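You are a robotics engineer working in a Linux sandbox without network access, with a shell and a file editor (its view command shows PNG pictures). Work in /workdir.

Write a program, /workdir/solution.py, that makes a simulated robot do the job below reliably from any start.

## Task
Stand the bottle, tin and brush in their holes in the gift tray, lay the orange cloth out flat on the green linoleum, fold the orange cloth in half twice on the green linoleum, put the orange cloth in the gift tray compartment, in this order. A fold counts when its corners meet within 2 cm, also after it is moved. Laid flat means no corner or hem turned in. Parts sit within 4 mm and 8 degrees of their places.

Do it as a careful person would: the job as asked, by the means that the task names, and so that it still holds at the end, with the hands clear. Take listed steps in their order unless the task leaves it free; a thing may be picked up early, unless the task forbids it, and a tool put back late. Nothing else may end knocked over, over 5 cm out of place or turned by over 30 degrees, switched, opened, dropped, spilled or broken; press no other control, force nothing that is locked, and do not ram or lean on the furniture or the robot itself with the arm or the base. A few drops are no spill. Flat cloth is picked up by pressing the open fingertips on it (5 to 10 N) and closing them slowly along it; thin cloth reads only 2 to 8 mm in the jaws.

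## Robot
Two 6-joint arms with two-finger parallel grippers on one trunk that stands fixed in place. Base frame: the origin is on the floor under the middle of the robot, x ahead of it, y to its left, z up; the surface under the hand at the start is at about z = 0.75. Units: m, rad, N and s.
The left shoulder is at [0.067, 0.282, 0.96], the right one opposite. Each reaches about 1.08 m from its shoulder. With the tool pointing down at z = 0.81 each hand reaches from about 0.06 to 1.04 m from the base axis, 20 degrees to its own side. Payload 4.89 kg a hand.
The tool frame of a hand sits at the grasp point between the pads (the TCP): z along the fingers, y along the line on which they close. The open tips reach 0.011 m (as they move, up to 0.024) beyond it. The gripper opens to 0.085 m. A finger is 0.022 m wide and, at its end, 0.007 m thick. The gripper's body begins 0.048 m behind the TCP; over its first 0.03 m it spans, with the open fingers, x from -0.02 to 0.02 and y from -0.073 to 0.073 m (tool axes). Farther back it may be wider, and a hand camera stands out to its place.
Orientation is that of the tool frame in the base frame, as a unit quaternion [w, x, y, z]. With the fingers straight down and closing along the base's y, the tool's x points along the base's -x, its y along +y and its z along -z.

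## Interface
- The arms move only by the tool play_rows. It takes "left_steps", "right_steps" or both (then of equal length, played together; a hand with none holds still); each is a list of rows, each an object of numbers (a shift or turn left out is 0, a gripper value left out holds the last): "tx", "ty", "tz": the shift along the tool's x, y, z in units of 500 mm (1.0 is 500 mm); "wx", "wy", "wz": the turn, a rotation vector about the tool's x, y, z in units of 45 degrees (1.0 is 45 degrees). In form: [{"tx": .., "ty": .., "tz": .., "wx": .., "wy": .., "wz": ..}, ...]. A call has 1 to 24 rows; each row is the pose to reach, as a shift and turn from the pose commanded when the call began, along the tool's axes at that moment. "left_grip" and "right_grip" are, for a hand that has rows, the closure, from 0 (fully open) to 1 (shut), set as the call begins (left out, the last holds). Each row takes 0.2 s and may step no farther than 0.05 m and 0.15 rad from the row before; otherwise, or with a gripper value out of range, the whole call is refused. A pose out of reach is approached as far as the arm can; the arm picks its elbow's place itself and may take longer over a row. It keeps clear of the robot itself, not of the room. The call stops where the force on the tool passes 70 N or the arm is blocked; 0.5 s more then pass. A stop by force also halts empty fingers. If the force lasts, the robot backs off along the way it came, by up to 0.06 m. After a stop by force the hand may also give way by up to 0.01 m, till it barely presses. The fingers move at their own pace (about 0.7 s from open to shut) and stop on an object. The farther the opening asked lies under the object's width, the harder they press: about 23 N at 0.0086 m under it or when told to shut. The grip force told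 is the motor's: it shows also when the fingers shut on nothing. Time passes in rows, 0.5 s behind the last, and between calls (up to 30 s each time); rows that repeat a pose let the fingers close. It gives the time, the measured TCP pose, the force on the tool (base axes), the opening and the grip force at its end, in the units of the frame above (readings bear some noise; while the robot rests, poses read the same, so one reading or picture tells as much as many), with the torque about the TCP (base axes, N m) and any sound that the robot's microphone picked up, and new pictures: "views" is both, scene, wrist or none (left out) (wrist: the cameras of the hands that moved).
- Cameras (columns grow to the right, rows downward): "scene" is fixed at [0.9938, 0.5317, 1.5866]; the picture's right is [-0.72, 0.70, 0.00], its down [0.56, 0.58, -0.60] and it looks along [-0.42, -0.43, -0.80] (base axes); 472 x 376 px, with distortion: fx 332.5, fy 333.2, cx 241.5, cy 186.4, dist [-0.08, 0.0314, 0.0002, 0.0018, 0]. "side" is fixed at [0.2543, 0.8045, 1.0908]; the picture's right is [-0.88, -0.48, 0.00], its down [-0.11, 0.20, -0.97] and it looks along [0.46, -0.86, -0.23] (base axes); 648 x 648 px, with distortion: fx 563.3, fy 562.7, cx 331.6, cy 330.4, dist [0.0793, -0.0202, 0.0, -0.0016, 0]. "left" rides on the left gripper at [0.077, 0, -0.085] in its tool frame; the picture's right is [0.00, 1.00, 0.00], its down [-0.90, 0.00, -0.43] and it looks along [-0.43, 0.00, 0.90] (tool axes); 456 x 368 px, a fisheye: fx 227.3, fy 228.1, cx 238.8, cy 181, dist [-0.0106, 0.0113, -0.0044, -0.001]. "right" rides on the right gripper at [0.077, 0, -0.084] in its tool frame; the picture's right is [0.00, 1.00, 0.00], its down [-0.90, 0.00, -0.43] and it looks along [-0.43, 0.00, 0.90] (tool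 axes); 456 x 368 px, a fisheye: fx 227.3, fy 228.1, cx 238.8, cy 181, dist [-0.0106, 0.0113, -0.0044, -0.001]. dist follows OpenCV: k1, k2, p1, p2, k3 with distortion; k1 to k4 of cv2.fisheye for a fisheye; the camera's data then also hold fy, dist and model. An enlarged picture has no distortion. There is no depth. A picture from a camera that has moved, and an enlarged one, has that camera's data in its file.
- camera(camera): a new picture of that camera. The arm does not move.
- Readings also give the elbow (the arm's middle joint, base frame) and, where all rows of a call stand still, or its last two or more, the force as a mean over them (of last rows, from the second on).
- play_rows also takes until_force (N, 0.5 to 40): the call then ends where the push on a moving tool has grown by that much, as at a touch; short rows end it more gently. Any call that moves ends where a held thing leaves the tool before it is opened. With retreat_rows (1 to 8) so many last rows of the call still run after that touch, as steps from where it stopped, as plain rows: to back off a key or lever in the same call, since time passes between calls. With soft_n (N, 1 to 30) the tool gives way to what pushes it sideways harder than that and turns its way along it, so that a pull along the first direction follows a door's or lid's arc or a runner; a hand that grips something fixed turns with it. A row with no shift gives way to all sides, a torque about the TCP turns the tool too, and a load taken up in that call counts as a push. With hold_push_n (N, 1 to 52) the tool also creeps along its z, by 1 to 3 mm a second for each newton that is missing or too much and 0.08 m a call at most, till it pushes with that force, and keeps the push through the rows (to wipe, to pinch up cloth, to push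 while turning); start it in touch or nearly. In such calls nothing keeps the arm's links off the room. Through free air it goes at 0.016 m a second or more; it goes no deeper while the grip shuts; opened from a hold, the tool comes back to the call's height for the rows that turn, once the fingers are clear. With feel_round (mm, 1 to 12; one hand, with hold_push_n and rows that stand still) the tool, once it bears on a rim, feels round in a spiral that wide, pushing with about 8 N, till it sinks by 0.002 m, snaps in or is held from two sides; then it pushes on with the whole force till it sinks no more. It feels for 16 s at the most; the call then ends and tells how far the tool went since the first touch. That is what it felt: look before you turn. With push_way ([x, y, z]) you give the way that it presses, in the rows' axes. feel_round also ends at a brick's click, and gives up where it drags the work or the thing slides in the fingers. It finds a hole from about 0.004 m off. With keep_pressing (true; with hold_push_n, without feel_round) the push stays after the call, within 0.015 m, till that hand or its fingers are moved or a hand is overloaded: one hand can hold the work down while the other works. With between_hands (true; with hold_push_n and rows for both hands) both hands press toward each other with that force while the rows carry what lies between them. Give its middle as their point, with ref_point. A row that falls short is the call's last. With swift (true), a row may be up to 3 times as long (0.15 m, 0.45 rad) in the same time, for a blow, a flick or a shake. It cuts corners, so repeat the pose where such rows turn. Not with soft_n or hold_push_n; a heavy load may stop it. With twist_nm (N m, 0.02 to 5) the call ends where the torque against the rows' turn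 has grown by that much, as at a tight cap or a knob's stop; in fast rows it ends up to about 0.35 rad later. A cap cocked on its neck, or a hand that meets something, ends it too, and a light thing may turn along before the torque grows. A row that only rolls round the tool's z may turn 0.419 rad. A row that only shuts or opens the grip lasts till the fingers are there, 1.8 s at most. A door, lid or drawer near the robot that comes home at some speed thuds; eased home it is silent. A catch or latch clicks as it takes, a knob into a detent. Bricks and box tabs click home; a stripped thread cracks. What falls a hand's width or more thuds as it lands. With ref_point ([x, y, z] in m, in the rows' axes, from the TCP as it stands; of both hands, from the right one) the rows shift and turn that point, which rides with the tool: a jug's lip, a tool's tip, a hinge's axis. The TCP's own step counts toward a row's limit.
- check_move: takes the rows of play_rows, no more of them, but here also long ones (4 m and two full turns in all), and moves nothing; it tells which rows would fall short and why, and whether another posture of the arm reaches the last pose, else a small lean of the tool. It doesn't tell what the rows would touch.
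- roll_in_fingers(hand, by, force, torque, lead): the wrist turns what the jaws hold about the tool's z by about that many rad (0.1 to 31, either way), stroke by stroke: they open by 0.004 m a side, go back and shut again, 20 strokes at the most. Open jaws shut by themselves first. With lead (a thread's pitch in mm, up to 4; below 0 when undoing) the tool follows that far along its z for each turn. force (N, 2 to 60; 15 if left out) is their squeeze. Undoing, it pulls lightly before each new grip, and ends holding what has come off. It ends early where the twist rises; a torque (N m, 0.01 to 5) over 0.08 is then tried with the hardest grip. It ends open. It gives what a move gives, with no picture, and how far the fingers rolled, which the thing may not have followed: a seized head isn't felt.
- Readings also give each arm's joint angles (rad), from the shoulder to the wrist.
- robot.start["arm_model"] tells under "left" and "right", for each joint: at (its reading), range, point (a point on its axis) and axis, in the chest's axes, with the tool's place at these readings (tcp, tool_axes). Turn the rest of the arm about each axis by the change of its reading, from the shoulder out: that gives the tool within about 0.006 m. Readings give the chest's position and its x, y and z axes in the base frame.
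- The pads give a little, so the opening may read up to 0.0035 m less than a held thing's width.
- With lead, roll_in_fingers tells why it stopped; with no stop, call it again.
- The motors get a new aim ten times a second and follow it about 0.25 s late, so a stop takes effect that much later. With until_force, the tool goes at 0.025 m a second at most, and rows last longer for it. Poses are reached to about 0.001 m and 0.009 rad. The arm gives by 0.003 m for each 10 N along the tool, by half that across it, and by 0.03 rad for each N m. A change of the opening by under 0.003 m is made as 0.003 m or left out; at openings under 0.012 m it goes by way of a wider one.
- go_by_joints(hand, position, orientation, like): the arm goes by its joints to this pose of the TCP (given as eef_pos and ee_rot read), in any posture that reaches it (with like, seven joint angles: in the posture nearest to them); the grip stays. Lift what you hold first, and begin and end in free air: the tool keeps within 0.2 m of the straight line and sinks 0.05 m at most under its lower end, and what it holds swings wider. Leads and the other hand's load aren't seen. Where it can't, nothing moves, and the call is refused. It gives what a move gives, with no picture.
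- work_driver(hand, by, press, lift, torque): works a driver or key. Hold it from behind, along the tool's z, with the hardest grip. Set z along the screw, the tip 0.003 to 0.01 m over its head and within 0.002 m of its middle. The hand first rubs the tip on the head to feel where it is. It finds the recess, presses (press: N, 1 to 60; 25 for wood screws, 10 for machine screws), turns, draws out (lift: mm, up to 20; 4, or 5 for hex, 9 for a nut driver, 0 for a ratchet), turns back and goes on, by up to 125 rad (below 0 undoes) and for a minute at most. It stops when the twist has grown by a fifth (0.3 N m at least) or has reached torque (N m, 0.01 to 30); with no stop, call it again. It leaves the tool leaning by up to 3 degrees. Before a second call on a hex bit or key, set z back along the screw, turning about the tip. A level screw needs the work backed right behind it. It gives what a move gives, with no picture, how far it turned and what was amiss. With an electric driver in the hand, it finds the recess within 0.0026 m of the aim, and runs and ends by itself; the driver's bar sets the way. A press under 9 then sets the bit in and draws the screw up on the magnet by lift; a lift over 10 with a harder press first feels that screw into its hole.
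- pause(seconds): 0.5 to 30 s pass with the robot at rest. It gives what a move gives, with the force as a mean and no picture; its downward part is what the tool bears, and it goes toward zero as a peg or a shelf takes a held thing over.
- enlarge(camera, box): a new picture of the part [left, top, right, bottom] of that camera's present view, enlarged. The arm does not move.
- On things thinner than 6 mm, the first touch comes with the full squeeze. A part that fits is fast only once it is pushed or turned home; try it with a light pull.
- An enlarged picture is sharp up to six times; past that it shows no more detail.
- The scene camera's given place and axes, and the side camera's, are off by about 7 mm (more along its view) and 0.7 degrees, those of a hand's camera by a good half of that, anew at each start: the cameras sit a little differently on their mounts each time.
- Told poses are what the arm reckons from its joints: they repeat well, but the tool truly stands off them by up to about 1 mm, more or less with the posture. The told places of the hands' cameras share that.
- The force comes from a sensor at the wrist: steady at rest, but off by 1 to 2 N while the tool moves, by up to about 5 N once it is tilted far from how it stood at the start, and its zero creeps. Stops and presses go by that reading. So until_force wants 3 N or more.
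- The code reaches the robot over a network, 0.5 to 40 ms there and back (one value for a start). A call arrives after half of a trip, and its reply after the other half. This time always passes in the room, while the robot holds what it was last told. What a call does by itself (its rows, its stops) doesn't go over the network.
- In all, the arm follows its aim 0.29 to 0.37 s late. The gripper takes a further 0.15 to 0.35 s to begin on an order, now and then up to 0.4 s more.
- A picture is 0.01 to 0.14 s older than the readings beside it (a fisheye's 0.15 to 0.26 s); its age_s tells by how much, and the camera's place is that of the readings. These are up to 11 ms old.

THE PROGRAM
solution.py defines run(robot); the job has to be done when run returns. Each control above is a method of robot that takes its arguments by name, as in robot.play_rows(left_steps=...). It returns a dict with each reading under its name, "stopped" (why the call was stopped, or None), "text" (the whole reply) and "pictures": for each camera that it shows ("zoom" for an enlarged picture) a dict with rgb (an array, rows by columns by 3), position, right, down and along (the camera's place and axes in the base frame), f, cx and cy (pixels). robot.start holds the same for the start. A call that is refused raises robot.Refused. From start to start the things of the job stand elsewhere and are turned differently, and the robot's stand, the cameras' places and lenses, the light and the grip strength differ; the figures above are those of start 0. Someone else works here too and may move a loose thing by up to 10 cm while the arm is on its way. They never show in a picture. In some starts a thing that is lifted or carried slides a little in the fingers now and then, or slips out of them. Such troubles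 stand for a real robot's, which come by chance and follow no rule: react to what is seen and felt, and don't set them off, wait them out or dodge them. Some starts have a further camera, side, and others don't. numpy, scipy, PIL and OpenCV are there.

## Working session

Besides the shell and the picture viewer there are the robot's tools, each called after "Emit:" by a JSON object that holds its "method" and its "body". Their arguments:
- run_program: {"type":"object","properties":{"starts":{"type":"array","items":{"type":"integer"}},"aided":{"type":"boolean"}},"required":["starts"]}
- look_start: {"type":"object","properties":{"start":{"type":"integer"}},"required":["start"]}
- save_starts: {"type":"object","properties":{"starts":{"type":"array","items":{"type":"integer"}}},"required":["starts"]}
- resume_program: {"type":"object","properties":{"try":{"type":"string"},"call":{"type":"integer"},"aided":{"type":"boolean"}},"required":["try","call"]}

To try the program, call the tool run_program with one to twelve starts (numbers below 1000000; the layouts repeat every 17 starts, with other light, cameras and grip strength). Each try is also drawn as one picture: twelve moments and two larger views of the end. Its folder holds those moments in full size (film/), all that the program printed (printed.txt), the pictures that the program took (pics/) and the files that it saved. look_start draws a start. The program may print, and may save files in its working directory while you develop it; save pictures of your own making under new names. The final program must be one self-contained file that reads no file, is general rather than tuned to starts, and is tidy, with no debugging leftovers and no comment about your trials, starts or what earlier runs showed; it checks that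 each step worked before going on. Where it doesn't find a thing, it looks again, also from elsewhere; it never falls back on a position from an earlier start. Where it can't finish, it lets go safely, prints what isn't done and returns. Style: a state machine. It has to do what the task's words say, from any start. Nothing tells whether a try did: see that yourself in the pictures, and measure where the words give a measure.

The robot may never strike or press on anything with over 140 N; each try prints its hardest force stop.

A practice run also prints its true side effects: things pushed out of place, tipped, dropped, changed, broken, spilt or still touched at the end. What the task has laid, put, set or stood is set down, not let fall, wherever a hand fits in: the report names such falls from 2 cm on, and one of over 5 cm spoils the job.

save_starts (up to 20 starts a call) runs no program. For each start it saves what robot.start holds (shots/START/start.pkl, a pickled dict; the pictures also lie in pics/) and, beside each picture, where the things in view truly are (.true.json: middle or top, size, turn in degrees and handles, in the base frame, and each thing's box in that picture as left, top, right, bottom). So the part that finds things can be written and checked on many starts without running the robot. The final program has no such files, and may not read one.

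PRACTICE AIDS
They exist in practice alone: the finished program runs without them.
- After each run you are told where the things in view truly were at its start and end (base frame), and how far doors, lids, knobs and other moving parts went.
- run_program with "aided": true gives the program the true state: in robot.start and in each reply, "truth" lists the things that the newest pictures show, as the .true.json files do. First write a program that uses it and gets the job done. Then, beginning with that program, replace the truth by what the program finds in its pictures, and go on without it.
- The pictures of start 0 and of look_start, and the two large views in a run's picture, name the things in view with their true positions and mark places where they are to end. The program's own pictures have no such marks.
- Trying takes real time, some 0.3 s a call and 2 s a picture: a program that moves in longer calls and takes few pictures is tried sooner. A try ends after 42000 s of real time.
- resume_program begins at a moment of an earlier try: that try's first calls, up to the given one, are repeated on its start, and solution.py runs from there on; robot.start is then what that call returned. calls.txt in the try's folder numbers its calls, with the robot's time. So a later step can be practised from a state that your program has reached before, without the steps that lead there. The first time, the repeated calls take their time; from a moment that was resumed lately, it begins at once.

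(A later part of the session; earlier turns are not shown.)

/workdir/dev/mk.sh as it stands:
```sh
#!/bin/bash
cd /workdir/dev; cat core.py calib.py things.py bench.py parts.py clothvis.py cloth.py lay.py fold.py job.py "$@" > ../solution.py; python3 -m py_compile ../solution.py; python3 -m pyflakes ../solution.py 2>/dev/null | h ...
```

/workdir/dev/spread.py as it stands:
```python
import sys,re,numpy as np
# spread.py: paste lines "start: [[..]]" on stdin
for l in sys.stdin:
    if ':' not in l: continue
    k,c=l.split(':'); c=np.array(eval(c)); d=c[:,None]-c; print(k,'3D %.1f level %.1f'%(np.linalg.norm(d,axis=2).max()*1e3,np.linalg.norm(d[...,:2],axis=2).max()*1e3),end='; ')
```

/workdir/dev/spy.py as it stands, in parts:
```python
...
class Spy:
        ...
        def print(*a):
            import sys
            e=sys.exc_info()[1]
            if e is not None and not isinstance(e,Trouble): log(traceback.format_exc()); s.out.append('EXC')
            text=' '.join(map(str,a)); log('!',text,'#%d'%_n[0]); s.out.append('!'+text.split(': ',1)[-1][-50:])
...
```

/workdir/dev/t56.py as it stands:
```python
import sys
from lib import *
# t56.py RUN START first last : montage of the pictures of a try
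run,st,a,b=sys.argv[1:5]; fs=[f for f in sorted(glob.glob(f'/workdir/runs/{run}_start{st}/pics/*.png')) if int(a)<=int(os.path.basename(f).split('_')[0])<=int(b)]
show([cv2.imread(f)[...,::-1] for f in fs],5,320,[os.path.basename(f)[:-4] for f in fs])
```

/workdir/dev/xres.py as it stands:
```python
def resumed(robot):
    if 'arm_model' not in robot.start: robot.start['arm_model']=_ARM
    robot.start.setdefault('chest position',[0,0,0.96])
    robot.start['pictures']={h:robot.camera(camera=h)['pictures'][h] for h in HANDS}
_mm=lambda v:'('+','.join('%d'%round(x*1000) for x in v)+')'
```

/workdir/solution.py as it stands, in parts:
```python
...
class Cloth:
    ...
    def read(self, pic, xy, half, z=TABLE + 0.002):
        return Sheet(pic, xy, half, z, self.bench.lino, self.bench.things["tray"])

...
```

Emit:
{"method": "run_program", "body": {"starts": [143,144,145,146,147,148,149,150,151,152,153,154]}}

```text
start 143: the program ran to its end; ended at 430 s after 268 calls; force stops 0; side effects: none; picture: runs/057_start143/film.png
truly, at the start (base frame, m): oak gift tray middle [0.848, -0.09, 0.765], turned -27.0 degrees; oil bottle middle [0.595, -0.316, 0.794], turned -176.0 degrees; beeswax tin middle [0.641, -0.081, 0.765], turned -88.0 degrees; wax brush middle [0.591, -0.161, 0.77], turned 24.0 degrees; orange cloth middle [0.714, 0.407, 0.765], its own corners [[0.634, 0.353, 0.751], [0.7, 0.383, 0.751], [0.766, 0.515, 0.751], [0.757, 0.328, 0.751]], 29% lying open; green linoleum top [0.74, 0.12, 0.75], turned -90.0 degrees; gift tray compartment top [0.863, -0.061, 0.755], turned -27.0 degrees; walnut finial middle [0.72, -0.48, 0.993], turned -90.0 degrees; chair spindle middle [0.72, -0.51, 0.904], turned -90.0 degrees;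 crest rail middle [0.72, -0.54, 0.968], turned -90.0 degrees; chair spindle middle [0.72, -0.54, 0.904], turned -90.0 degrees; doll chair middle [0.67, -0.54, 0.871], turned -90.0 degrees; chair spindle middle [0.72, -0.57, 0.904], turned -90.0 degrees; walnut finial middle [0.72, -0.6, 0.993], turned -90.0 degrees; scrap tray middle [0.91, -0.37, 0.765], turned -90.0 degrees
truly, at the end (base frame, m): oak gift tray middle [0.839, -0.095, 0.765], turned -27.0 degrees; oil bottle middle [0.73, -0.154, 0.802], turned 178.0 degrees; beeswax tin middle [0.785, -0.181, 0.783], turned -101.0 degrees; wax brush middle [0.85, -0.215, 0.782], turned -27.0 degrees; orange cloth middle [0.854, -0.074, 0.759], its own corners [[0.881, -0.16, 0.758], [0.886, -0.16, 0.757], [0.889, -0.158, 0.757], [0.884, -0.157, 0.759]], 27% lying open; green linoleum top [0.74, 0.12, 0.75], turned -90.0 degrees; gift tray compartment top [0.854, -0.066, 0.755], turned -27.0 degrees; walnut finial middle [0.72, -0.48, 0.993], turned -90.0 degrees; chair spindle middle [0.72, -0.51, 0.904], turned -90.0 degrees; crest rail middle [0.72, -0.54, 0.968], turned -90.0 degrees; chair spindle middle [0.72, -0.54, 0.904], turned -90.0 degrees; doll chair middle [0.67, -0.54, 0.871], turned -90.0 degrees

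start 144: the program ran to its end; ended at 778 s after 485 calls; force stops 0; side effects: none; picture: runs/057_start144/film.png
truly, at the start (base frame, m): oak gift tray middle [0.888, -0.154, 0.765], turned -15.0 degrees; oil bottle middle [0.643, -0.45, 0.794], turned -145.0 degrees; beeswax tin middle [0.671, -0.2, 0.765], turned -76.0 degrees; wax brush middle [0.644, -0.341, 0.77], turned -110.0 degrees; orange cloth middle [0.776, 0.315, 0.77], its own corners [[0.716, 0.225, 0.751], [0.781, 0.307, 0.751], [0.761, 0.418, 0.751], [0.783, 0.26, 0.79]], 19% lying open; green linoleum top [0.74, 0.02, 0.75], turned -90.0 degrees; gift tray compartment top [0.897, -0.122, 0.755], turned -15.0 degrees; walnut finial middle [0.72, -0.58, 0.993], turned -90.0 degrees
truly, at the end (base frame, m): oak gift tray middle [0.885, -0.154, 0.765], turned -16.0 degrees; oil bottle middle [0.791, -0.233, 0.802], turned -146.0 degrees; beeswax tin middle [0.851, -0.25, 0.783], turned -76.0 degrees; wax brush middle [0.92, -0.27, 0.782], turned 164.0 degrees; orange cloth middle [0.89, -0.127, 0.761], its own corners [[0.811, -0.168, 0.764], [0.808, -0.166, 0.763], [0.806, -0.177, 0.762], [0.813, -0.169, 0.766]], 26% lying open; green linoleum top [0.74, 0.02, 0.75], turned -90.0 degrees; gift tray compartment top [0.894, -0.122, 0.755], turned -16.0 degrees; walnut finial middle [0.72, -0.58, 0.993], turned -90.0 degrees; chair spindle middle [0.72, -0.61, 0.904], turned -90.0 degrees; crest rail middle [0.72, -0.64, 0.968], turned -90.0 degrees; chair spindle middle [0.72, -0.64, 0.904], turned -90.0 degrees; doll chair middle [0.67, -0.64, 0.871], turned -90.0 degrees
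Trouble with standing the parts in their holes: a move was stopped: stopped in row 6 (right hand): the held thing left the tool; the commanded pose is now the measured one.
Trouble with standing a fallen part up: the brush has been moved.
Trouble with laying the cloth out flat: the left hand fell short of its place.

start 145: the program ran to its end; ended at 485 s after 278 calls; force stops 0; side effects: none; picture: runs/057_start145/film.png
truly, at the start (base frame, m): oak gift tray middle [0.875, -0.2, 0.765], turned -110.0 degrees; oil bottle middle [0.61, -0.365, 0.794], turned -140.0 degrees; beeswax tin middle [0.619, -0.485, 0.765], turned 117.0 degrees; wax brush middle [0.662, -0.21, 0.77], turned 81.0 degrees; orange cloth middle [0.804, 0.293, 0.766], its own corners [[0.739, 0.235, 0.751], [0.8, 0.278, 0.751], [0.852, 0.399, 0.751], [0.827, 0.224, 0.751]], 27% lying open; green linoleum top [0.74, 0.02, 0.75], turned -90.0 degrees; gift tray compartment top [0.906, -0.211, 0.755], turned -110.0 degrees; walnut finial middle [0.72, -0.58, 0.993], turned -90.0 degrees; crest rail middle [0.72, -0.64, 0.968], turned -90.0 degrees; chair spindle middle [0.72, -0.61, 0.904], turned -90.0 degrees; chair spindle middle [0.72, -0.64, 0.904], turned -90.0 degrees; walnut finial middle [0.72, -0.7, 0.993], turned -90.0 degrees; chair spindle middle [0.72, -0.67, 0.904], turned -90.0 degrees; doll chair middle [0.67, -0.64, 0.871], turned -90.0 degrees; scrap tray middle [0.91, -0.47, 0.765], turned -90.0 degrees
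truly, at the end (base frame, m): oak gift tray middle [0.88, -0.207, 0.765], turned -115.0 degrees; oil bottle middle [0.818, -0.102, 0.802], turned -144.0 degrees; beeswax tin middle [0.792, -0.158, 0.783], turned -160.0 degrees; wax brush middle [0.76, -0.225, 0.782], turned 66.0 degrees; orange cloth middle [0.912, -0.228, 0.759], its own corners [[0.943, -0.314, 0.758], [0.951, -0.312, 0.758], [0.95, -0.313, 0.757], [0.944, -0.308, 0.761]], 27% lying open; green linoleum top [0.74, 0.02, 0.75], turned -90.0 degrees; gift tray compartment top [0.91, -0.221, 0.755], turned -115.0 degrees; walnut finial middle [0.72, -0.58, 0.993], turned -90.0 degrees; chair spindle middle [0.72, -0.61, 0.904], turned -90.0 degrees; crest rail middle [0.72, -0.64, 0.968], turned -90.0 degrees; chair spindle middle [0.72, -0.64, 0.904], turned -90.0 degrees; doll chair middle [0.67, -0.64, 0.871], turned -90.0 degrees

start 146: the program ran to its end; ended at 435 s after 277 calls; force stops 0; side effects: none; picture: runs/057_start146/film.png
truly, at the start (base frame, m): oak gift tray middle [0.928, -0.272, 0.765], turned 85.0 degrees; oil bottle middle [0.668, -0.3, 0.794], turned 21.0 degrees; beeswax tin middle [0.588, -0.235, 0.765], turned 117.0 degrees; wax brush middle [0.592, -0.416, 0.77], turned -65.0 degrees; orange cloth middle [0.718, 0.369, 0.764], its own corners [[0.65, 0.311, 0.751], [0.703, 0.354, 0.751], [0.764, 0.477, 0.751], [0.757, 0.299, 0.751]], 28% lying open; green linoleum top [0.74, 0.02, 0.75], turned -90.0 degrees; gift tray compartment top [0.895, -0.269, 0.755], turned 85.0 degrees; walnut finial middle [0.72, -0.58, 0.993], turned -90.0 degrees; chair spindle middle [0.72, -0.61, 0.904], turned -90.0 degrees; crest rail middle [0.72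, -0.64, 0.968], turned -90.0 degrees; chair spindle middle [0.72, -0.64, 0.904], turned -90.0 degrees; doll chair middle [0.67, -0.64, 0.871], turned -90.0 degrees; chair spindle middle [0.72, -0.67, 0.904], turned -90.0 degrees; walnut finial middle [0.72, -0.7, 0.993], turned -90.0 degrees
truly, at the end (base frame, m): oak gift tray middle [0.929, -0.272, 0.765], turned 85.0 degrees; oil bottle middle [1.022, -0.353, 0.802], turned 21.0 degrees; beeswax tin middle [1.027, -0.29, 0.783], turned -175.0 degrees; wax brush middle [1.034, -0.218, 0.782], turned 85.0 degrees; orange cloth middle [0.891, -0.269, 0.759], its own corners [[0.834, -0.196, 0.76], [0.831, -0.198, 0.759], [0.832, -0.195, 0.758], [0.832, -0.203, 0.761]], 26% lying open; green linoleum top [0.74, 0.02, 0.75], turned -90.0 degrees; gift tray compartment top [0.896, -0.269, 0.755], turned 85.0 degrees; walnut finial middle [0.72, -0.58, 0.993], turned -90.0 degrees; chair spindle middle [0.72, -0.61, 0.904], turned -90.0 degrees; crest rail middle [0.72, -0.64, 0.968], turned -90.0 degrees; chair spindle middle [0.72, -0.64, 0.904], turned -90.0 degrees; doll chair middle [0.67, -0.64, 0.871], turned -90.0 degrees

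start 147: the program ran to its end; ended at 693 s after 428 calls; force stops 0; side effects: none; picture: runs/057_start147/film.png
truly, at the start (base frame, m): oak gift tray middle [0.821, -0.21, 0.765], turned 11.0 degrees; oil bottle middle [0.614, -0.441, 0.794], turned -101.0 degrees; beeswax tin middle [0.581, -0.224, 0.765], turned -125.0 degrees; wax brush middle [0.648, -0.333, 0.77], turned 178.0 degrees; orange cloth middle [0.68, 0.31, 0.766], its own corners [[0.617, 0.234, 0.751], [0.677, 0.29, 0.751], [0.69, 0.426, 0.751], [0.699, 0.245, 0.752]], 21% lying open; green linoleum top [0.74, 0.02, 0.75], turned -90.0 degrees; gift tray compartment top [0.814, -0.177, 0.755], turned 11.0 degrees; walnut finial middle [0.72, -0.58, 0.993], turned -90.0 degrees; crest rail middle [0.72, -0.64, 0.968], turned -90.0 degrees; chair spindle middle [0.72, -0.61, 0.904], turned -90.0 degrees; chair spindle middle [0.72, -0.64, 0.904], turned -90.0 degrees; walnut finial middle [0.72, -0.7, 0.993], turned -90.0 degrees; doll chair middle [0.67, -0.64, 0.871], turned -90.0 degrees; chair spindle middle [0.72, -0.67, 0.904], turned -90.0 degrees
truly, at the end (base frame, m): oak gift tray middle [0.823, -0.209, 0.765], turned 11.0 degrees; oil bottle middle [0.773, -0.323, 0.802], turned -99.0 degrees; beeswax tin middle [0.834, -0.31, 0.783], turned -124.0 degrees; wax brush middle [0.906, -0.297, 0.782], turned -169.0 degrees; orange cloth middle [0.82, -0.18, 0.765], its own corners [[0.74, -0.129, 0.76], [0.745, -0.179, 0.765], [0.735, -0.132, 0.756], [0.742, -0.126, 0.757]], 26% lying open; green linoleum top [0.74, 0.02, 0.75], turned -90.0 degrees; gift tray compartment top [0.816, -0.177, 0.755], turned 11.0 degrees; walnut finial middle [0.72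, -0.58, 0.993], turned -90.0 degrees; chair spindle middle [0.72, -0.61, 0.904], turned -90.0 degrees; crest rail middle [0.72, -0.64, 0.968], turned -90.0 degrees; chair spindle middle [0.72, -0.64, 0.904], turned -90.0 degrees; doll chair middle [0.67, -0.64, 0.871], turned -90.0 degrees
Trouble with laying the cloth out flat: the cloth is not in the fingers.

start 148: the program ran to its end; ended at 551 s after 345 calls; force stops 0; side effects: none; picture: runs/057_start148/film.png
truly, at the start (base frame, m): oak gift tray middle [0.87, -0.138, 0.765], turned -101.0 degrees; oil bottle middle [0.653, -0.317, 0.794], turned -25.0 degrees; beeswax tin middle [0.659, -0.147, 0.765], turned -86.0 degrees; wax brush middle [0.657, -0.219, 0.77], turned -157.0 degrees; orange cloth middle [0.84, 0.368, 0.769], its own corners [[0.75, 0.315, 0.751], [0.842, 0.351, 0.751], [0.905, 0.47, 0.751], [0.821, 0.31, 0.777]], 21% lying open; green linoleum top [0.79, 0.07, 0.75], turned -90.0 degrees; gift tray compartment top [0.902, -0.144, 0.755], turned -101.0 degrees; walnut finial middle [0.77, -0.53, 0.993], turned -90.0 degrees
truly, at the end (base frame, m): oak gift tray middle [0.865, -0.161, 0.765], turned -107.0 degrees; oil bottle middle [0.789, -0.065, 0.802], turned -37.0 degrees; beeswax tin middle [0.771, -0.124, 0.783], turned 31.0 degrees; wax brush middle [0.749, -0.193, 0.782], turned -108.0 degrees; orange cloth middle [0.895, -0.167, 0.76], its own corners [[0.854, -0.087, 0.764], [0.85, -0.086, 0.764], [0.848, -0.086, 0.756], [0.853, -0.089, 0.766]], 26% lying open; green linoleum top [0.79, 0.07, 0.75], turned -90.0 degrees; gift tray compartment top [0.897, -0.171, 0.755], turned -107.0 degrees; walnut finial middle [0.77, -0.53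, 0.993], turned -90.0 degrees; chair spindle middle [0.77, -0.56, 0.904], turned -90.0 degrees; crest rail middle [0.77, -0.59, 0.968], turned -90.0 degrees; chair spindle middle [0.77, -0.59, 0.904], turned -90.0 degrees; doll chair middle [0.72, -0.59, 0.871], turned -90.0 degrees

start 149: the program ran to its end; ended at 383 s after 253 calls; force stops 0; side effects: none; picture: runs/057_start149/film.png
truly, at the start (base frame, m): oak gift tray middle [0.794, -0.244, 0.765], turned -91.0 degrees; oil bottle middle [0.757, -0.438, 0.794], turned -146.0 degrees; beeswax tin middle [0.574, -0.132, 0.765], turned -35.0 degrees; wax brush middle [0.591, -0.288, 0.77], turned 44.0 degrees; orange cloth middle [0.684, 0.36, 0.768], its own corners [[0.574, 0.337, 0.754], [0.667, 0.346, 0.751], [0.762, 0.458, 0.751], [0.678, 0.297, 0.763]], 24% lying open; green linoleum top [0.74, 0.07, 0.75], turned -90.0 degrees; gift tray compartment top [0.827, -0.245, 0.755], turned -91.0 degrees; walnut finial middle [0.72, -0.53, 0.993], turned -90.0 degrees; crest rail middle [0.72, -0.59, 0.968], turned -90.0 degrees; chair spindle middle [0.72, -0.56, 0.904], turned -90.0 degrees; chair spindle middle [0.72, -0.59, 0.904], turned -90.0 degrees; walnut finial middle [0.72, -0.65, 0.993], turned -90.0 degrees; chair spindle middle [0.72, -0.62, 0.904], turned -90.0 degrees; doll chair middle [0.67, -0.59, 0.871], turned -90.0 degrees; scrap tray middle [0.91, -0.42, 0.765], turned -90.0 degrees
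truly, at the end (base frame, m): oak gift tray middle [0.794, -0.244, 0.765], turned -91.0 degrees; oil bottle middle [0.695, -0.173, 0.802], turned -96.0 degrees; beeswax tin middle [0.693, -0.235, 0.783], turned 35.0 degrees; wax brush middle [0.692, -0.308, 0.782], turned 89.0 degrees; orange cloth middle [0.819, -0.251, 0.759], its own corners [[0.751, -0.312, 0.76], [0.754, -0.317, 0.76], [0.757, -0.318, 0.759], [0.755, -0.315, 0.761]], 26% lying open; green linoleum top [0.74, 0.07, 0.75], turned -90.0 degrees; gift tray compartment top [0.827, -0.245, 0.755], turned -91.0 degrees; walnut finial middle [0.72, -0.53, 0.993], turned -90.0 degrees; chair spindle middle [0.72, -0.56, 0.904], turned -90.0 degrees; crest rail middle [0.72, -0.59, 0.968], turned -90.0 degrees; chair spindle middle [0.72, -0.59, 0.904], turned -90.0 degrees; doll chair middle [0.67, -0.59, 0.871], turned -90.0 degrees

start 150: the program ran to its end; ended at 404 s after 269 calls; force stops 0; side effects: none; picture: runs/057_start150/film.png
truly, at the start (base frame, m): oak gift tray middle [0.789, -0.339, 0.765], turned -106.0 degrees; oil bottle middle [0.579, -0.561, 0.794], turned 179.0 degrees; beeswax tin middle [0.567, -0.346, 0.765], turned -45.0 degrees; wax brush middle [0.661, -0.53, 0.77], turned -13.0 degrees; orange cloth middle [0.733, 0.209, 0.767], its own corners [[0.663, 0.153, 0.751], [0.723, 0.195, 0.751], [0.801, 0.31, 0.751], [0.733, 0.153, 0.766]], 20% lying open; green linoleum top [0.74, -0.08, 0.75], turned -90.0 degrees; gift tray compartment top [0.821, -0.348, 0.755], turned -106.0 degrees; chair spindle middle [0.72, -0.71, 0.904], turned -90.0 degrees; crest rail middle [0.72, -0.74, 0.968], turned -90.0 degrees; chair spindle middle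 [0.72, -0.74, 0.904], turned -90.0 degrees; doll chair middle [0.67, -0.74, 0.871], turned -90.0 degrees; chair spindle middle [0.72, -0.77, 0.904], turned -90.0 degrees; walnut finial middle [0.72, -0.8, 0.993], turned -90.0 degrees
truly, at the end (base frame, m): oak gift tray middle [0.79, -0.342, 0.765], turned -105.0 degrees; oil bottle middle [0.711, -0.249, 0.802], turned 180.0 degrees; beeswax tin middle [0.695, -0.309, 0.783], turned 7.0 degrees; wax brush middle [0.675, -0.378, 0.782], turned 74.0 degrees; orange cloth middle [0.818, -0.354, 0.759], its own corners [[0.735, -0.397, 0.759], [0.738, -0.396, 0.758], [0.736, -0.398, 0.756], [0.74, -0.398, 0.765]], 26% lying open; green linoleum top [0.74, -0.08, 0.75], turned -90.0 degrees; gift tray compartment top [0.822, -0.351, 0.755], turned -105.0 degrees; walnut finial middle [0.72, -0.68, 0.993], turned -90.0 degrees; chair spindle middle [0.72, -0.71, 0.904], turned -90.0 degrees; crest rail middle [0.72, -0.74, 0.968], turned -90.0 degrees; chair spindle middle [0.72, -0.74, 0.904], turned -90.0 degrees; doll chair middle [0.67, -0.74, 0.871], turned -90.0 degrees

start 151: the program ran to its end; ended at 488 s after 305 calls; force stops 0; side effects: none; picture: runs/057_start151/film.png
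truly, at the start (base frame, m): oak gift tray middle [0.887, -0.164, 0.765], turned -60.0 degrees; oil bottle middle [0.66, -0.454, 0.794], turned -52.0 degrees; beeswax tin middle [0.635, -0.208, 0.765], turned -97.0 degrees; wax brush middle [0.614, -0.313, 0.77], turned -85.0 degrees; orange cloth middle [0.774, 0.293, 0.765], its own corners [[0.708, 0.229, 0.751], [0.761, 0.281, 0.751], [0.811, 0.406, 0.751], [0.807, 0.226, 0.751]], 27% lying open; green linoleum top [0.79, 0.02, 0.75], turned -90.0 degrees; gift tray compartment top [0.915, -0.147, 0.755], turned -60.0 degrees; walnut finial middle [0.77, -0.58, 0.993], turned -90.0 degrees
truly, at the end (base frame, m): oak gift tray middle [0.886, -0.162, 0.765], turned -60.0 degrees; oil bottle middle [0.763, -0.153, 0.802], turned -146.0 degrees; beeswax tin middle [0.794, -0.206, 0.783], turned -135.0 degrees; wax brush middle [0.832, -0.269, 0.782], turned -60.0 degrees; orange cloth middle [0.916, -0.153, 0.759], its own corners [[0.889, -0.242, 0.759], [0.889, -0.243, 0.758], [0.889, -0.245, 0.756], [0.894, -0.238, 0.761]], 27% lying open; green linoleum top [0.79, 0.02, 0.75], turned -90.0 degrees; gift tray compartment top [0.914, -0.146, 0.755], turned -60.0 degrees; walnut finial middle [0.77, -0.58, 0.993], turned -90.0 degrees; chair spindle middle [0.77, -0.61, 0.904], turned -90.0 degrees; crest rail middle [0.77, -0.64, 0.968], turned -90.0 degrees; chair spindle middle [0.77, -0.64, 0.904], turned -90.0 degrees; doll chair middle [0.72, -0.64, 0.871], turned -90.0 degrees
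Trouble with standing the parts in their holes: a move was stopped: stopped in row 7 (right hand): the held thing left the tool; the commanded pose is now the measured one.

start 152: the program ran to its end; ended at 572 s after 347 calls; force stops 0; side effects: none; picture: runs/057_start152/film.png
truly, at the start (base frame, m): oak gift tray middle [0.876, -0.303, 0.765], turned -119.0 degrees; oil bottle middle [0.71, -0.539, 0.794], turned 59.0 degrees; beeswax tin middle [0.632, -0.383, 0.765], turned 108.0 degrees; wax brush middle [0.623, -0.468, 0.77], turned -114.0 degrees; orange cloth middle [0.72, 0.198, 0.765], its own corners [[0.634, 0.138, 0.751], [0.703, 0.182, 0.751], [0.788, 0.298, 0.751], [0.792, 0.135, 0.751]], 25% lying open; green linoleum top [0.74, -0.08, 0.75], turned -90.0 degrees; gift tray compartment top [0.905, -0.319, 0.755], turned -119.0 degrees
truly, at the end (base frame, m): oak gift tray middle [0.885, -0.308, 0.765], turned -120.0 degrees; oil bottle middle [0.834, -0.197, 0.802], turned 57.0 degrees; beeswax tin middle [0.803, -0.251, 0.783], turned -161.0 degrees; wax brush middle [0.766, -0.314, 0.782], turned -121.0 degrees; orange cloth middle [0.912, -0.332, 0.76], its own corners [[0.936, -0.418, 0.759], [0.945, -0.418, 0.76], [0.948, -0.418, 0.758], [0.939, -0.414, 0.761]], 27% lying open; green linoleum top [0.74, -0.08, 0.75], turned -90.0 degrees; gift tray compartment top [0.914, -0.324, 0.755], turned -120.0 degrees; walnut finial middle [0.72, -0.68, 0.993], turned -90.0 degrees; chair spindle middle [0.72, -0.71, 0.904], turned -90.0 degrees; crest rail middle [0.72, -0.74, 0.968], turned -90.0 degrees; chair spindle middle [0.72, -0.74, 0.904], turned -90.0 degrees; doll chair middle [0.67, -0.74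, 0.871], turned -90.0 degrees
Trouble with standing the parts in their holes: a move was stopped: stopped in row 7 (right hand): the held thing left the tool; the commanded pose is now the measured one.
Trouble with laying the cloth out flat: the cloth is not in the fingers.

start 153: the program ran to its end; ended at 470 s after 299 calls; force stops 0; side effects: none; picture: runs/057_start153/film.png
truly, at the start (base frame, m): oak gift tray middle [0.809, -0.081, 0.765], turned -56.0 degrees; oil bottle middle [0.768, -0.329, 0.794], turned 12.0 degrees; beeswax tin middle [0.582, -0.21, 0.765], turned -164.0 degrees; wax brush middle [0.636, -0.4, 0.77], turned -16.0 degrees; orange cloth middle [0.762, 0.362, 0.767], its own corners [[0.705, 0.289, 0.751], [0.757, 0.349, 0.751], [0.776, 0.478, 0.751], [0.785, 0.302, 0.76]], 21% lying open; green linoleum top [0.74, 0.12, 0.75], turned -90.0 degrees; gift tray compartment top [0.836, -0.062, 0.755], turned -56.0 degrees; walnut finial middle [0.72, -0.48, 0.993], turned -90.0 degrees; chair spindle middle [0.72, -0.51, 0.904], turned -90.0 degrees; crest rail middle [0.72, -0.54, 0.968], turned -90.0 degrees; chair spindle middle [0.72, -0.54, 0.904], turned -90.0 degrees; doll chair middle [0.67, -0.54, 0.871], turned -90.0 degrees; chair spindle middle [0.72, -0.57, 0.904], turned -90.0 degrees; walnut finial middle [0.72, -0.6, 0.993], turned -90.0 degrees; scrap tray middle [0.91, -0.37, 0.765], turned -90.0 degrees
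truly, at the end (base frame, m): oak gift tray middle [0.807, -0.084, 0.765], turned -57.0 degrees; oil bottle middle [0.684, -0.082, 0.802], turned 10.0 degrees; beeswax tin middle [0.72, -0.133, 0.783], turned 163.0 degrees; wax brush middle [0.76, -0.194, 0.782], turned 124.0 degrees; orange cloth middle [0.828, -0.066, 0.76], its own corners [[0.74, -0.048, 0.759], [0.737, -0.047, 0.758], [0.731, -0.051, 0.756], [0.743, -0.051, 0.761]], 27% lying open; green linoleum top [0.74, 0.12, 0.75], turned -90.0 degrees; gift tray compartment top [0.835, -0.066, 0.755], turned -57.0 degrees; walnut finial middle [0.72, -0.48, 0.993], turned -90.0 degrees; chair spindle middle [0.72, -0.51, 0.904], turned -90.0 degrees; crest rail middle [0.72, -0.54, 0.968], turned -90.0 degrees; chair spindle middle [0.72, -0.54, 0.904], turned -90.0 degrees; doll chair middle [0.67, -0.54, 0.871], turned -90.0 degrees

start 154: the program ran to its end; ended at 467 s after 309 calls; force stops 0; side effects: none; picture: runs/057_start154/film.png
truly, at the start (base frame, m): oak gift tray middle [0.767, -0.159, 0.765], turned -3.0 degrees; oil bottle middle [0.589, -0.364, 0.794], turned -98.0 degrees; beeswax tin middle [0.754, -0.367, 0.765], turned 166.0 degrees; wax brush middle [0.61, -0.243, 0.77], turned -64.0 degrees; orange cloth middle [0.75, 0.291, 0.766], its own corners [[0.67, 0.237, 0.751], [0.732, 0.286, 0.751], [0.799, 0.399, 0.751], [0.763, 0.216, 0.776]], 22% lying open; green linoleum top [0.74, 0.02, 0.75], turned -90.0 degrees; gift tray compartment top [0.769, -0.126, 0.755], turned -3.0 degrees; walnut finial middle [0.72, -0.58, 0.993], turned -90.0 degrees; chair spindle middle [0.72, -0.61, 0.904], turned -90.0 degrees; crest rail middle [0.72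, -0.64, 0.968], turned -90.0 degrees; chair spindle middle [0.72, -0.64, 0.904], turned -90.0 degrees; walnut finial middle [0.72, -0.7, 0.993], turned -90.0 degrees; doll chair middle [0.67, -0.64, 0.871], turned -90.0 degrees; chair spindle middle [0.72, -0.67, 0.904], turned -90.0 degrees
truly, at the end (base frame, m): oak gift tray middle [0.765, -0.158, 0.765], turned -3.0 degrees; oil bottle middle [0.689, -0.256, 0.802], turned -97.0 degrees; beeswax tin middle [0.751, -0.26, 0.783], turned 166.0 degrees; wax brush middle [0.824, -0.263, 0.782], turned -3.0 degrees; orange cloth middle [0.765, -0.127, 0.759], its own corners [[0.706, -0.056, 0.759], [0.702, -0.059, 0.758], [0.702, -0.062, 0.756], [0.704, -0.059, 0.763]], 26% lying open; green linoleum top [0.74, 0.02, 0.75], turned -90.0 degrees; gift tray compartment top [0.767, -0.125, 0.755], turned -3.0 degrees; walnut finial middle [0.72, -0.58, 0.993], turned -90.0 degrees; chair spindle middle [0.72, -0.61, 0.904], turned -90.0 degrees; crest rail middle [0.72, -0.64, 0.968], turned -90.0 degrees; chair spindle middle [0.72, -0.64, 0.904], turned -90.0 degrees; doll chair middle [0.67, -0.64, 0.871], turned -90.0 degrees
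Trouble with laying the cloth out flat: the cloth is not to be seen.
Trouble with the second fold: the cloth is not in the picture.
```

```bash
cd /workdir/dev; md5sum ../solution.py; export PYTHONPATH=$PYTHONPATH:/workdir/dev:/workdir; python3 spread.py <<'EOF'
143:[[0.881, -0.16, 0.758], [0.886, -0.16, 0.757], [0.889, -0.158, 0.757], [0.884, -0.157, 0.759]]
144:[[0.811, -0.168, 0.764], [0.808, -0.166, 0.763], [0.806, -0.177, 0.762], [0.813, -0.169, 0.766]]
145:[[0.943, -0.314, 0.758], [0.951, -0.312, 0.758], [0.95, -0.313, 0.757], [0.944, -0.308, 0.761]]
146:[[0.834, -0.196, 0.76], [0.831, -0.198, 0.759], [0.832, -0.195, 0.758], [0.832, -0.203, 0.761]]
147:[[0.74, -0.129, 0.76], [0.745, -0.179, 0.765], [0.735, -0.132, 0.756], [0.742, -0.126, 0.757]]
148:[[0.854, -0.087, 0.764], [0.85, -0.086, 0.764], [0.848, -0.086, 0.756], [0.853, -0.089, 0.766]]
149:[[0.751, -0.312, 0.76], [0.754, -0.317, 0.76], [0.757, -0.318, 0.759], [0.755, -0.315, 0.761]]
150:[[0.735, -0.397, 0.759], [0.738, -0.396, 0.758], [0.736, -0.398, 0.756], [0.74, -0.398, 0.765]]
151:[[0.889, -0.242, 0.759], [0.889, -0.243, 0.758], [0.889, -0.245, 0.756], [0.894, -0.238, 0.761]]
152:[[0.936, -0.418, 0.759], [0.945, -0.418, 0.76], [0.948, -0.418, 0.758], [0.939, -0.414, 0.761]]
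153:[[0.74, -0.048, 0.759], [0.737, -0.047, 0.758], [0.731, -0.051, 0.756], [0.743, -0.051, 0.761]]
154:[[0.706, -0.056, 0.759], [0.702, -0.059, 0.758], [0.702, -0.062, 0.756], [0.704, -0.059, 0.763]]
EOF
ls ../runs/057_start147/pics/*.png | xargs -n1 basename | tail -52 | tr '\n' ' '; python3 t56.py 057 147 290 465
```

```text
146371617bbbd276059f3a4008e0967f  ../solution.py
143 3D 8.3 level 8.2; 144 3D 11.4 level 11.2; 145 3D 8.8 level 8.2; 146 3D 8.5 level 8.0; 147 3D 53.7 level 53.1; 148 3D 11.6 level 6.1; 149 3D 8.5 level 8.5; 150 3D 9.8 level 5.1; 151 3D 9.9 level 8.6; 152 3D 12.0 level 12.0; 153 3D 13.0 level 12.0; 154 3D 7.9 level 7.2; 068_zoom.png 070_right.png 076_right.png 082_right.png 084_zoom.png 086_right.png 089_right.png 098_right.png 101_zoom.png 109_zoom.png 121_zoom.png 148_zoom.png 150_zoom.png 158_zoom.png 170_zoom.png 178_zoom.png 189_zoom.png 201_zoom.png 212_zoom.png 237_zoom.png 245_zoom.png 270_zoom.png 277_zoom.png 303_zoom.png 305_zoom.png 313_zoom.png 321_zoom.png 332_zoom.png 343_zoom.png 358_zoom.png 366_zoom.png 374_left.png 375_right.png 381_zoom.png 389_zoom.png 396_zoom.png 403_zoom.png 411_left.png 412_right.png 418_zoom.png 426_zoom.png 434_right.png 436_right.png 444_right.png 460_right.png 462_zoom.png 464_right.png 466_zoom.png 469_right.png 471_zoom.png 473_right.png 475_zoom.png 
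```

View /workdir/dev/m.png

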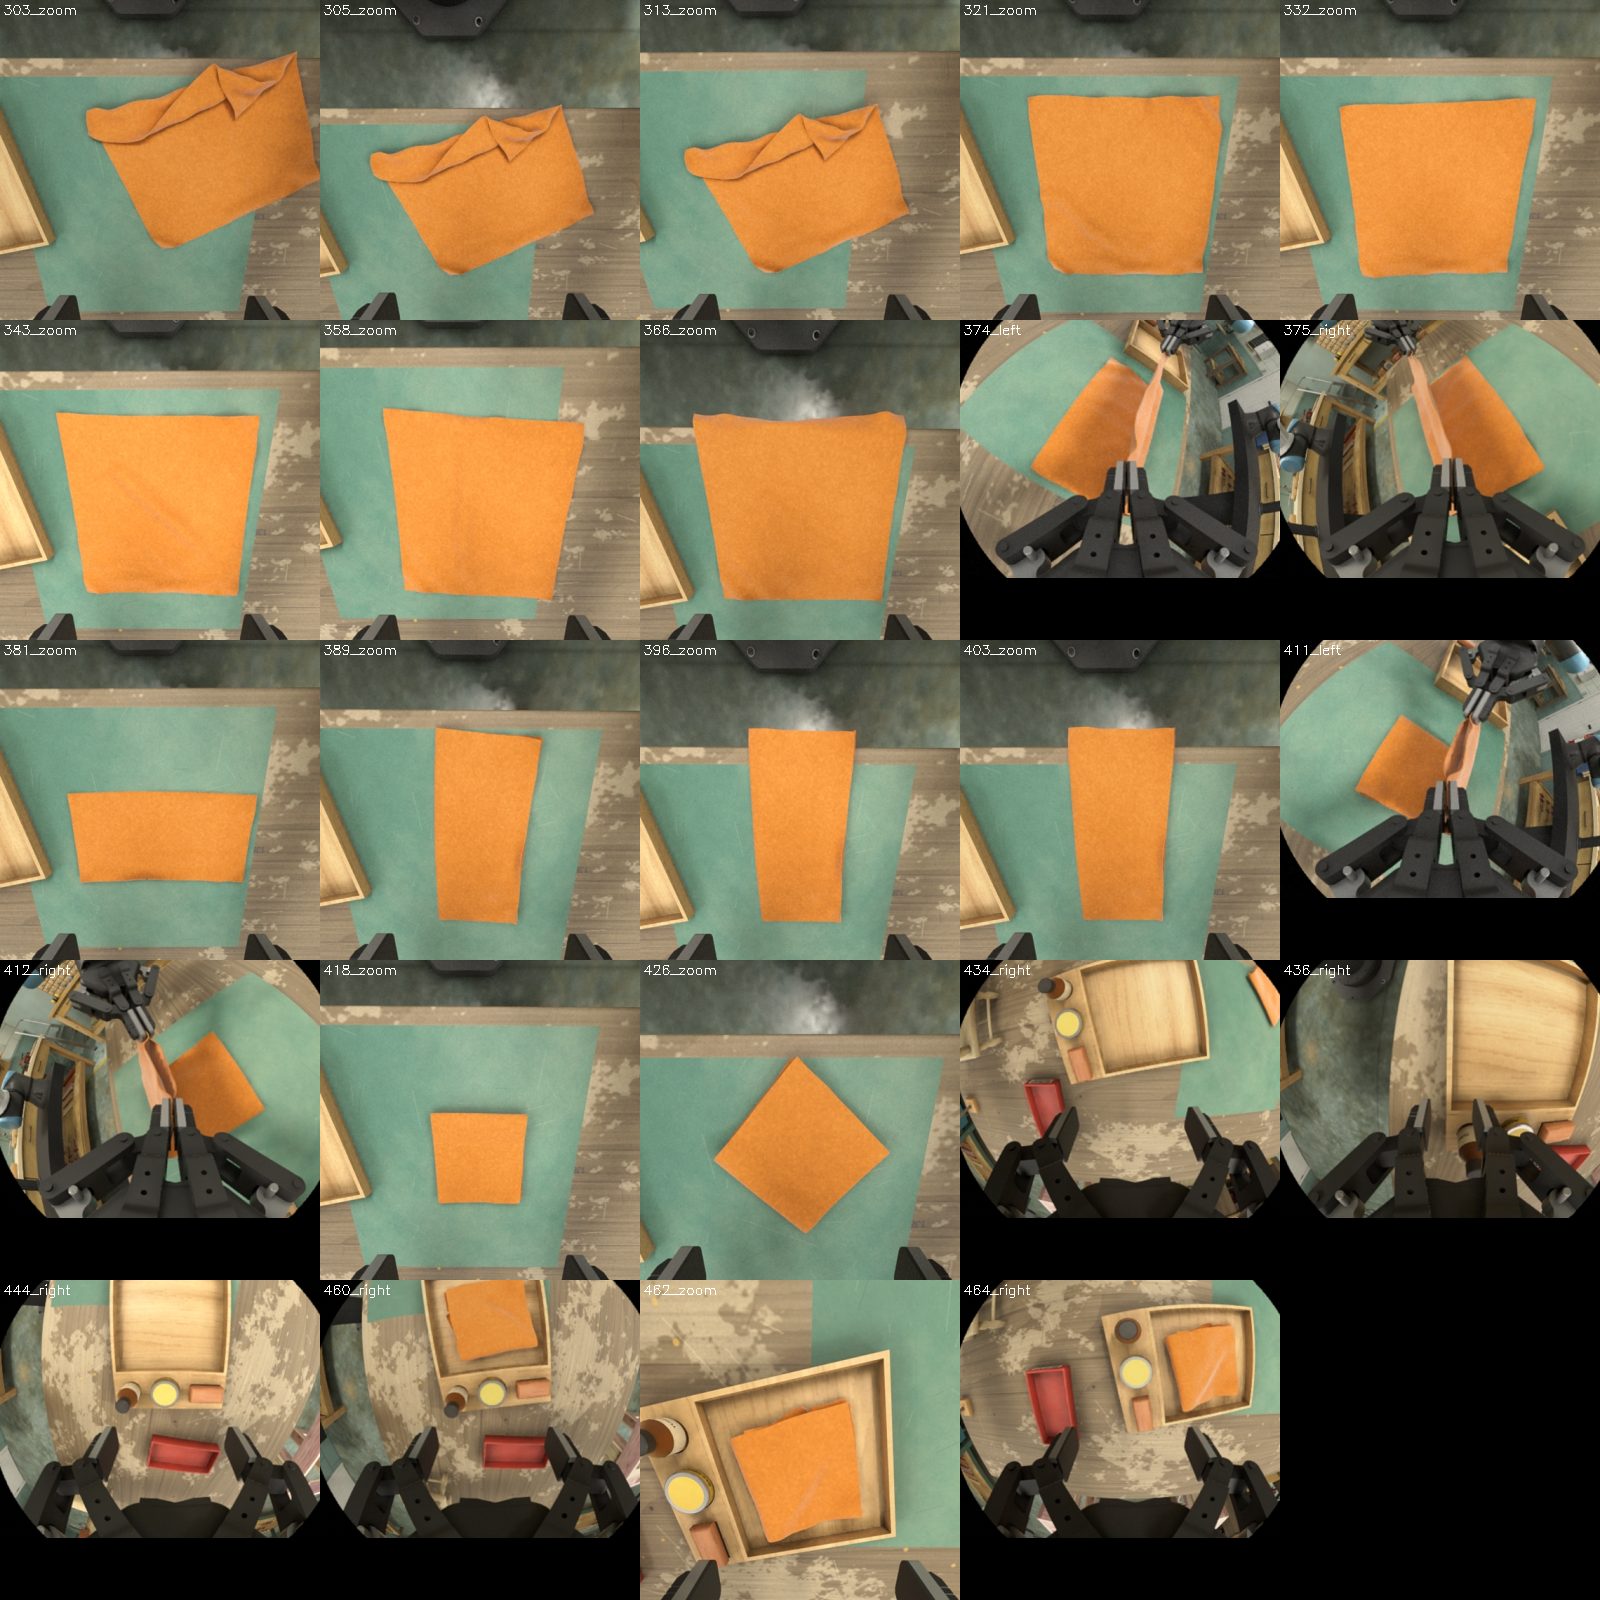

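```bash
cd /workdir/runs; python3 - <<'EOF'
import glob,re
for d in sorted(glob.glob('03[4568]_start*')):
    try: L=open(d+'/log.txt').read().split('\n')
    except: continue
    out=[]
    for i,l in enumerate(L):
        if l.startswith('> _scoop_ends') or l.startswith('> scoop_corner'):
            seq=[]
            for m in L[i+1:i+16]:
                if m.startswith('    c'):
                    w=[float(x) for x in re.findall(r' w([\d.]+)',m)]
                    if w and min(w)<8: seq.append('/'.join('%.1f'%x for x in w if x<8))
                    if len(seq)>=3: break
            out.append(('E ' if 'ends' in l else 'C ')+' '.join(seq))
    print(d[:3],d.split('start')[1],' | '.join(out))
EOF
tail -62 057_start147/calls.txt | tr '\n' ';'; grep -n "^class Spy" 036_start102/solution.py 038_start119/solution.py | head
```

```text
034 63 E 2.0/1.7 2.0/1.7 2.0/1.7 | E 2.8/2.5 2.5/2.5 2.5/2.5 | C 4.8 4.5 4.5
034 64 E 1.5/1.9 1.5/1.9 1.5/1.9 | E 2.8 2.5/2.5 2.5/2.5 | C 4.3 4.3 4.3
034 66 E 0.0 2.1 0.0 | E 0.0/0.0 | E 0.0/0.0
034 67 E 1.7/1.9 1.7/1.7 1.7/1.7 | E 2.4/2.4 2.4/2.4 2.4/2.4 | C 4.3 4.1 4.1
034 70 E 1.5/1.5 1.5/1.5 1.5/1.5 | E 2.2/2.2 2.2/2.2 2.2/2.2 | C 4.4 4.1 4.1
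034 71 E 1.6/1.6 1.6/1.6 1.6/1.6 | E 2.0/2.3 2.3/2.3 2.3/2.3 | C 4.4 4.0 4.0
034 72 E 1.6/1.6 1.6/1.6 1.6/1.6 | E 2.4/2.4 2.4/2.4 2.4/2.4 | C 4.0 4.0 4.0
034 74 E 1.6/1.6 1.6/1.6 1.6/1.6 | E 2.4/2.4 2.4/2.0 2.4/2.4 | C 4.0 4.0 4.0
035 60 E 1.9/1.5 1.5/1.5 1.5/1.5 | E 2.8/2.8 2.8/2.5 2.8/2.8 | C 4.3 4.0 4.0
035 63 E 2.5/2.0 2.0/1.7 2.0/1.7 | E 3.1/2.8 2.8/2.5 2.8/2.8 | C 4.8 4.5 4.5
035 65 E 2.0/1.7 1.7/1.7 1.7/1.7 | E 2.7/2.4 2.4/2.4 2.4/2.4 | C 4.4 4.1 4.1
035 66 E 1.5/1.5 1.5/1.5 1.5/1.5 | E 2.5/2.5 2.5/2.5 2.5/2.5 | C 4.0 4.0 4.0
035 71 E 1.6/1.6 1.6/1.6 1.6/1.6 | E 2.3/2.3 2.3/2.3 2.3/2.3 | C 4.4 4.0 4.0
035 74 E 2.0/1.6 1.6/1.6 1.6/1.6 | E 2.4/2.4 2.4/2.4 2.4/2.4 | C 4.4 4.0 4.0
367 585.7 s camera;368 588.1 s play_rows;369 589.3 s play_rows;370 590.6 s play_rows;371 591.8 s play_rows;372 595.4 s play_rows;373 595.7 s enlarge;374 598.7 s play_rows;375 600.1 s play_rows;376 601.4 s play_rows;377 606.9 s play_rows;378 607.8 s play_rows;379 608.8 s play_rows;380 610.7 s play_rows;381 611.0 s enlarge;382 612.9 s play_rows;383 614.4 s play_rows;384 615.6 s play_rows;385 617.5 s play_rows;386 618.5 s play_rows;387 621.4 s play_rows;388 621.7 s camera;389 632.8 s play_rows;390 633.1 s camera;391 634.0 s play_rows;392 635.5 s play_rows;393 637.0 s play_rows;394 640.6 s play_rows;395 642.7 s play_rows;396 643.8 s play_rows;397 645.6 s play_rows;398 645.9 s camera;399 650.4 s play_rows;400 653.1 s play_rows;401 654.4 s play_rows;402 656.3 s play_rows;403 657.5 s play_rows;404 658.8 s play_rows;405 660.1 s play_rows;406 665.6 s play_rows;407 667.0 s play_rows;408 670.1 s play_rows;409 671.4 s play_rows;410 672.6 s play_rows;411 673.7 s play_rows;412 676.1 s play_rows;413 676.4 s camera;414 679.3 s play_rows;415 679.6 s enlarge;416 681.8 s play_rows;417 682.1 s camera;418 684.1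 s play_rows;419 684.5 s enlarge;420 685.8 s play_rows;421 686.1 s camera;422 687.1 s play_rows;423 687.4 s enlarge;424 689.1 s play_rows;425 689.4 s camera;426 690.5 s play_rows;427 690.8 s enlarge;428 693.1 s play_rows;
```

```bash
cd /workdir/dev; ./mk.sh xres.py xarm.py xs3.py; tail -16 ../solution.py
```

```text
        p=s.robot.camera(camera=cam)['pictures'][cam]; uv=project(p,at(xy,z)); s.n+=1; H,W=p['rgb'].shape[:2]; uv=np.clip(uv,half,(W-half-1,H-half-1))
        Image.fromarray(s.robot.enlarge(camera=cam,box=[int(v) for v in(*(uv-half),*(uv+half))])['pictures']['zoom']['rgb']).save('s%d_%s.png'%(s.n,name))
def run(robot):
    L=Lab(robot); F,A,C=L.J.folder,L.A,L.J.cloth
    c=L.see('start',('scene','left','right')); print([_mm(x) for x in c],_mm([L.B.edge]))
    oc=A.call; k=[0]
    def call(name,**a):
        r=oc(name,**a)
        if name=='play_rows':
            k[0]+=1
            if k[0]>2:
                c=L.see('c%d'%k[0]); print('    ',[_mm(x) for x in c])
                if k[0]>6: L.shot('c%d'%k[0],c.mean(0)[:2],c.mean(0)[2]-.01,45)
        return r
    A.call=call
    F.scoop_corner(max(0.05,L.B.lino[1]+.05)); w=F.way_in(L.B.things); print('dip',np.arcsin(-w[2][2,2]).round(2),w[1].round(2)); F.lay_in()
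```

Emit:
{"method": "resume_program", "body": {"try": "057_start147", "call": 398, "aided": true}}

```text
start 147: the program ran to its end; ended at 672 s after 46 calls; force stops 0; side effects: none; picture: runs/058_start147/film.png
truly, at the start (base frame, m): oak gift tray middle [0.821, -0.21, 0.765], turned 11.0 degrees; oil bottle middle [0.614, -0.441, 0.794], turned -101.0 degrees; beeswax tin middle [0.581, -0.224, 0.765], turned -125.0 degrees; wax brush middle [0.648, -0.333, 0.77], turned 178.0 degrees; orange cloth middle [0.68, 0.31, 0.766], its own corners [[0.617, 0.234, 0.751], [0.677, 0.29, 0.751], [0.69, 0.426, 0.751], [0.699, 0.245, 0.752]], 21% lying open; green linoleum top [0.74, 0.02, 0.75], turned -90.0 degrees; gift tray compartment top [0.814, -0.177, 0.755], turned 11.0 degrees; walnut finial middle [0.72, -0.58, 0.993], turned -90.0 degrees; crest rail middle [0.72, -0.64, 0.968], turned -90.0 degrees; chair spindle middle [0.72, -0.61, 0.904], turned -90.0 degrees; chair spindle middle [0.72, -0.64, 0.904], turned -90.0 degrees; walnut finial middle [0.72, -0.7, 0.993], turned -90.0 degrees; doll chair middle [0.67, -0.64, 0.871], turned -90.0 degrees; chair spindle middle [0.72, -0.67, 0.904], turned -90.0 degrees
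truly, at the end (base frame, m): oak gift tray middle [0.823, -0.209, 0.765], turned 11.0 degrees; oil bottle middle [0.773, -0.323, 0.802], turned -99.0 degrees; beeswax tin middle [0.834, -0.31, 0.783], turned -124.0 degrees; wax brush middle [0.906, -0.297, 0.782], turned -169.0 degrees; orange cloth middle [0.816, -0.176, 0.76], its own corners [[0.743, -0.126, 0.779], [0.752, -0.137, 0.768], [0.739, -0.129, 0.777], [0.745, -0.122, 0.776]], 26% lying open; green linoleum top [0.74, 0.02, 0.75], turned -90.0 degrees; gift tray compartment top [0.816, -0.177, 0.755], turned 11.0 degrees; scrap tray middle [0.91, -0.47, 0.765], turned -90.0 degrees
start z (-9,-33,-18,-17) all (36,27) w85.3
['(489,73,741)', '(515,66,717)', '(493,67,732)', '(496,75,733)'] (531)
c3 z (-9,-33,-18,-17) all (36,27) w66.3 (2,-12,-48) (-5,-26,-15) (-4,-19,-41) (4,-17,-38)
     ['(489,73,741)', '(515,66,717)', '(493,67,732)', '(496,75,733)']
c4 z (3,-6,-3,-4) all (25,23) w66.3 (2,-27,-27) (-3,-28,-3) (-2,-32,-24) (6,-32,-21)
     ['(487,72,753)', '(509,66,744)', '(488,68,747)', '(491,75,746)']
c5 z (9,2,6,6) all (24,23) w40.3 (2,-17,-26) (-3,-16,-3) (-3,-19,-24) (5,-19,-23)
     ['(487,72,759)', '(509,67,752)', '(488,67,756)', '(489,75,756)']
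c6 z (12,5,10,10) all (23,22) w20.5 (2,-7,-24) (-3,-7,-2) (-3,-9,-23) (6,-9,-22)
     ['(488,72,762)', '(509,67,755)', '(488,67,760)', '(489,76,760)']
c7 z (13,4,10,11) all (23,22) w3.1 (1,0,-25) (-3,-1,-2) (-3,-2,-23) (5,-1,-23)
     ['(487,71,763)', '(508,67,754)', '(488,67,760)', '(488,75,761)']
dip 0.88 [ 0.83 -0.56]
c8 z (234,216,232,233) all (23,15) w3.1 (2,0,-24) (-2,-1,-2) (-2,-1,-22) (7,0,-23)
     ['(892,-217,984)', '(901,-227,966)', '(890,-220,982)', '(895,-213,983)']
c9 z (238,219,235,236) all (23,15) w3.1 (1,1,-24) (-2,-1,-1) (-2,-1,-22) (6,0,-22)
     ['(910,-238,988)', '(919,-248,969)', '(908,-241,985)', '(913,-234,986)']
c10 z (40,22,38,39) all (23,15) w3.1 (2,1,-24) (-2,-1,-2) (-3,-1,-23) (7,0,-23)
     ['(750,-130,790)', '(758,-140,772)', '(747,-133,788)', '(753,-126,789)']
c11 z (35,19,34,34) all (21,15) w15.2 (1,-7,-24) (-3,-7,-3) (-2,-6,-22) (6,-6,-22)
     ['(745,-127,785)', '(754,-138,769)', '(744,-131,784)', '(749,-124,784)']
c12 z (29,18,27,26) all (18,17) w15.2 (1,0,10) (-3,3,27) (-4,-3,10) (5,-2,12)
     ['(743,-126,779)', '(752,-137,768)', '(739,-129,777)', '(745,-122,776)']
c13 z (29,18,27,26) all (18,17) w15.2 (1,-51,72) (-3,-47,89) (-4,-53,72) (5,-53,73)
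     ['(743,-126,779)', '(752,-137,768)', '(739,-129,777)', '(745,-122,776)']
```

```bash
cd /workdir/dev; ./mk.sh; md5sum ../solution.py
```

```text
146371617bbbd276059f3a4008e0967f  ../solution.py
```

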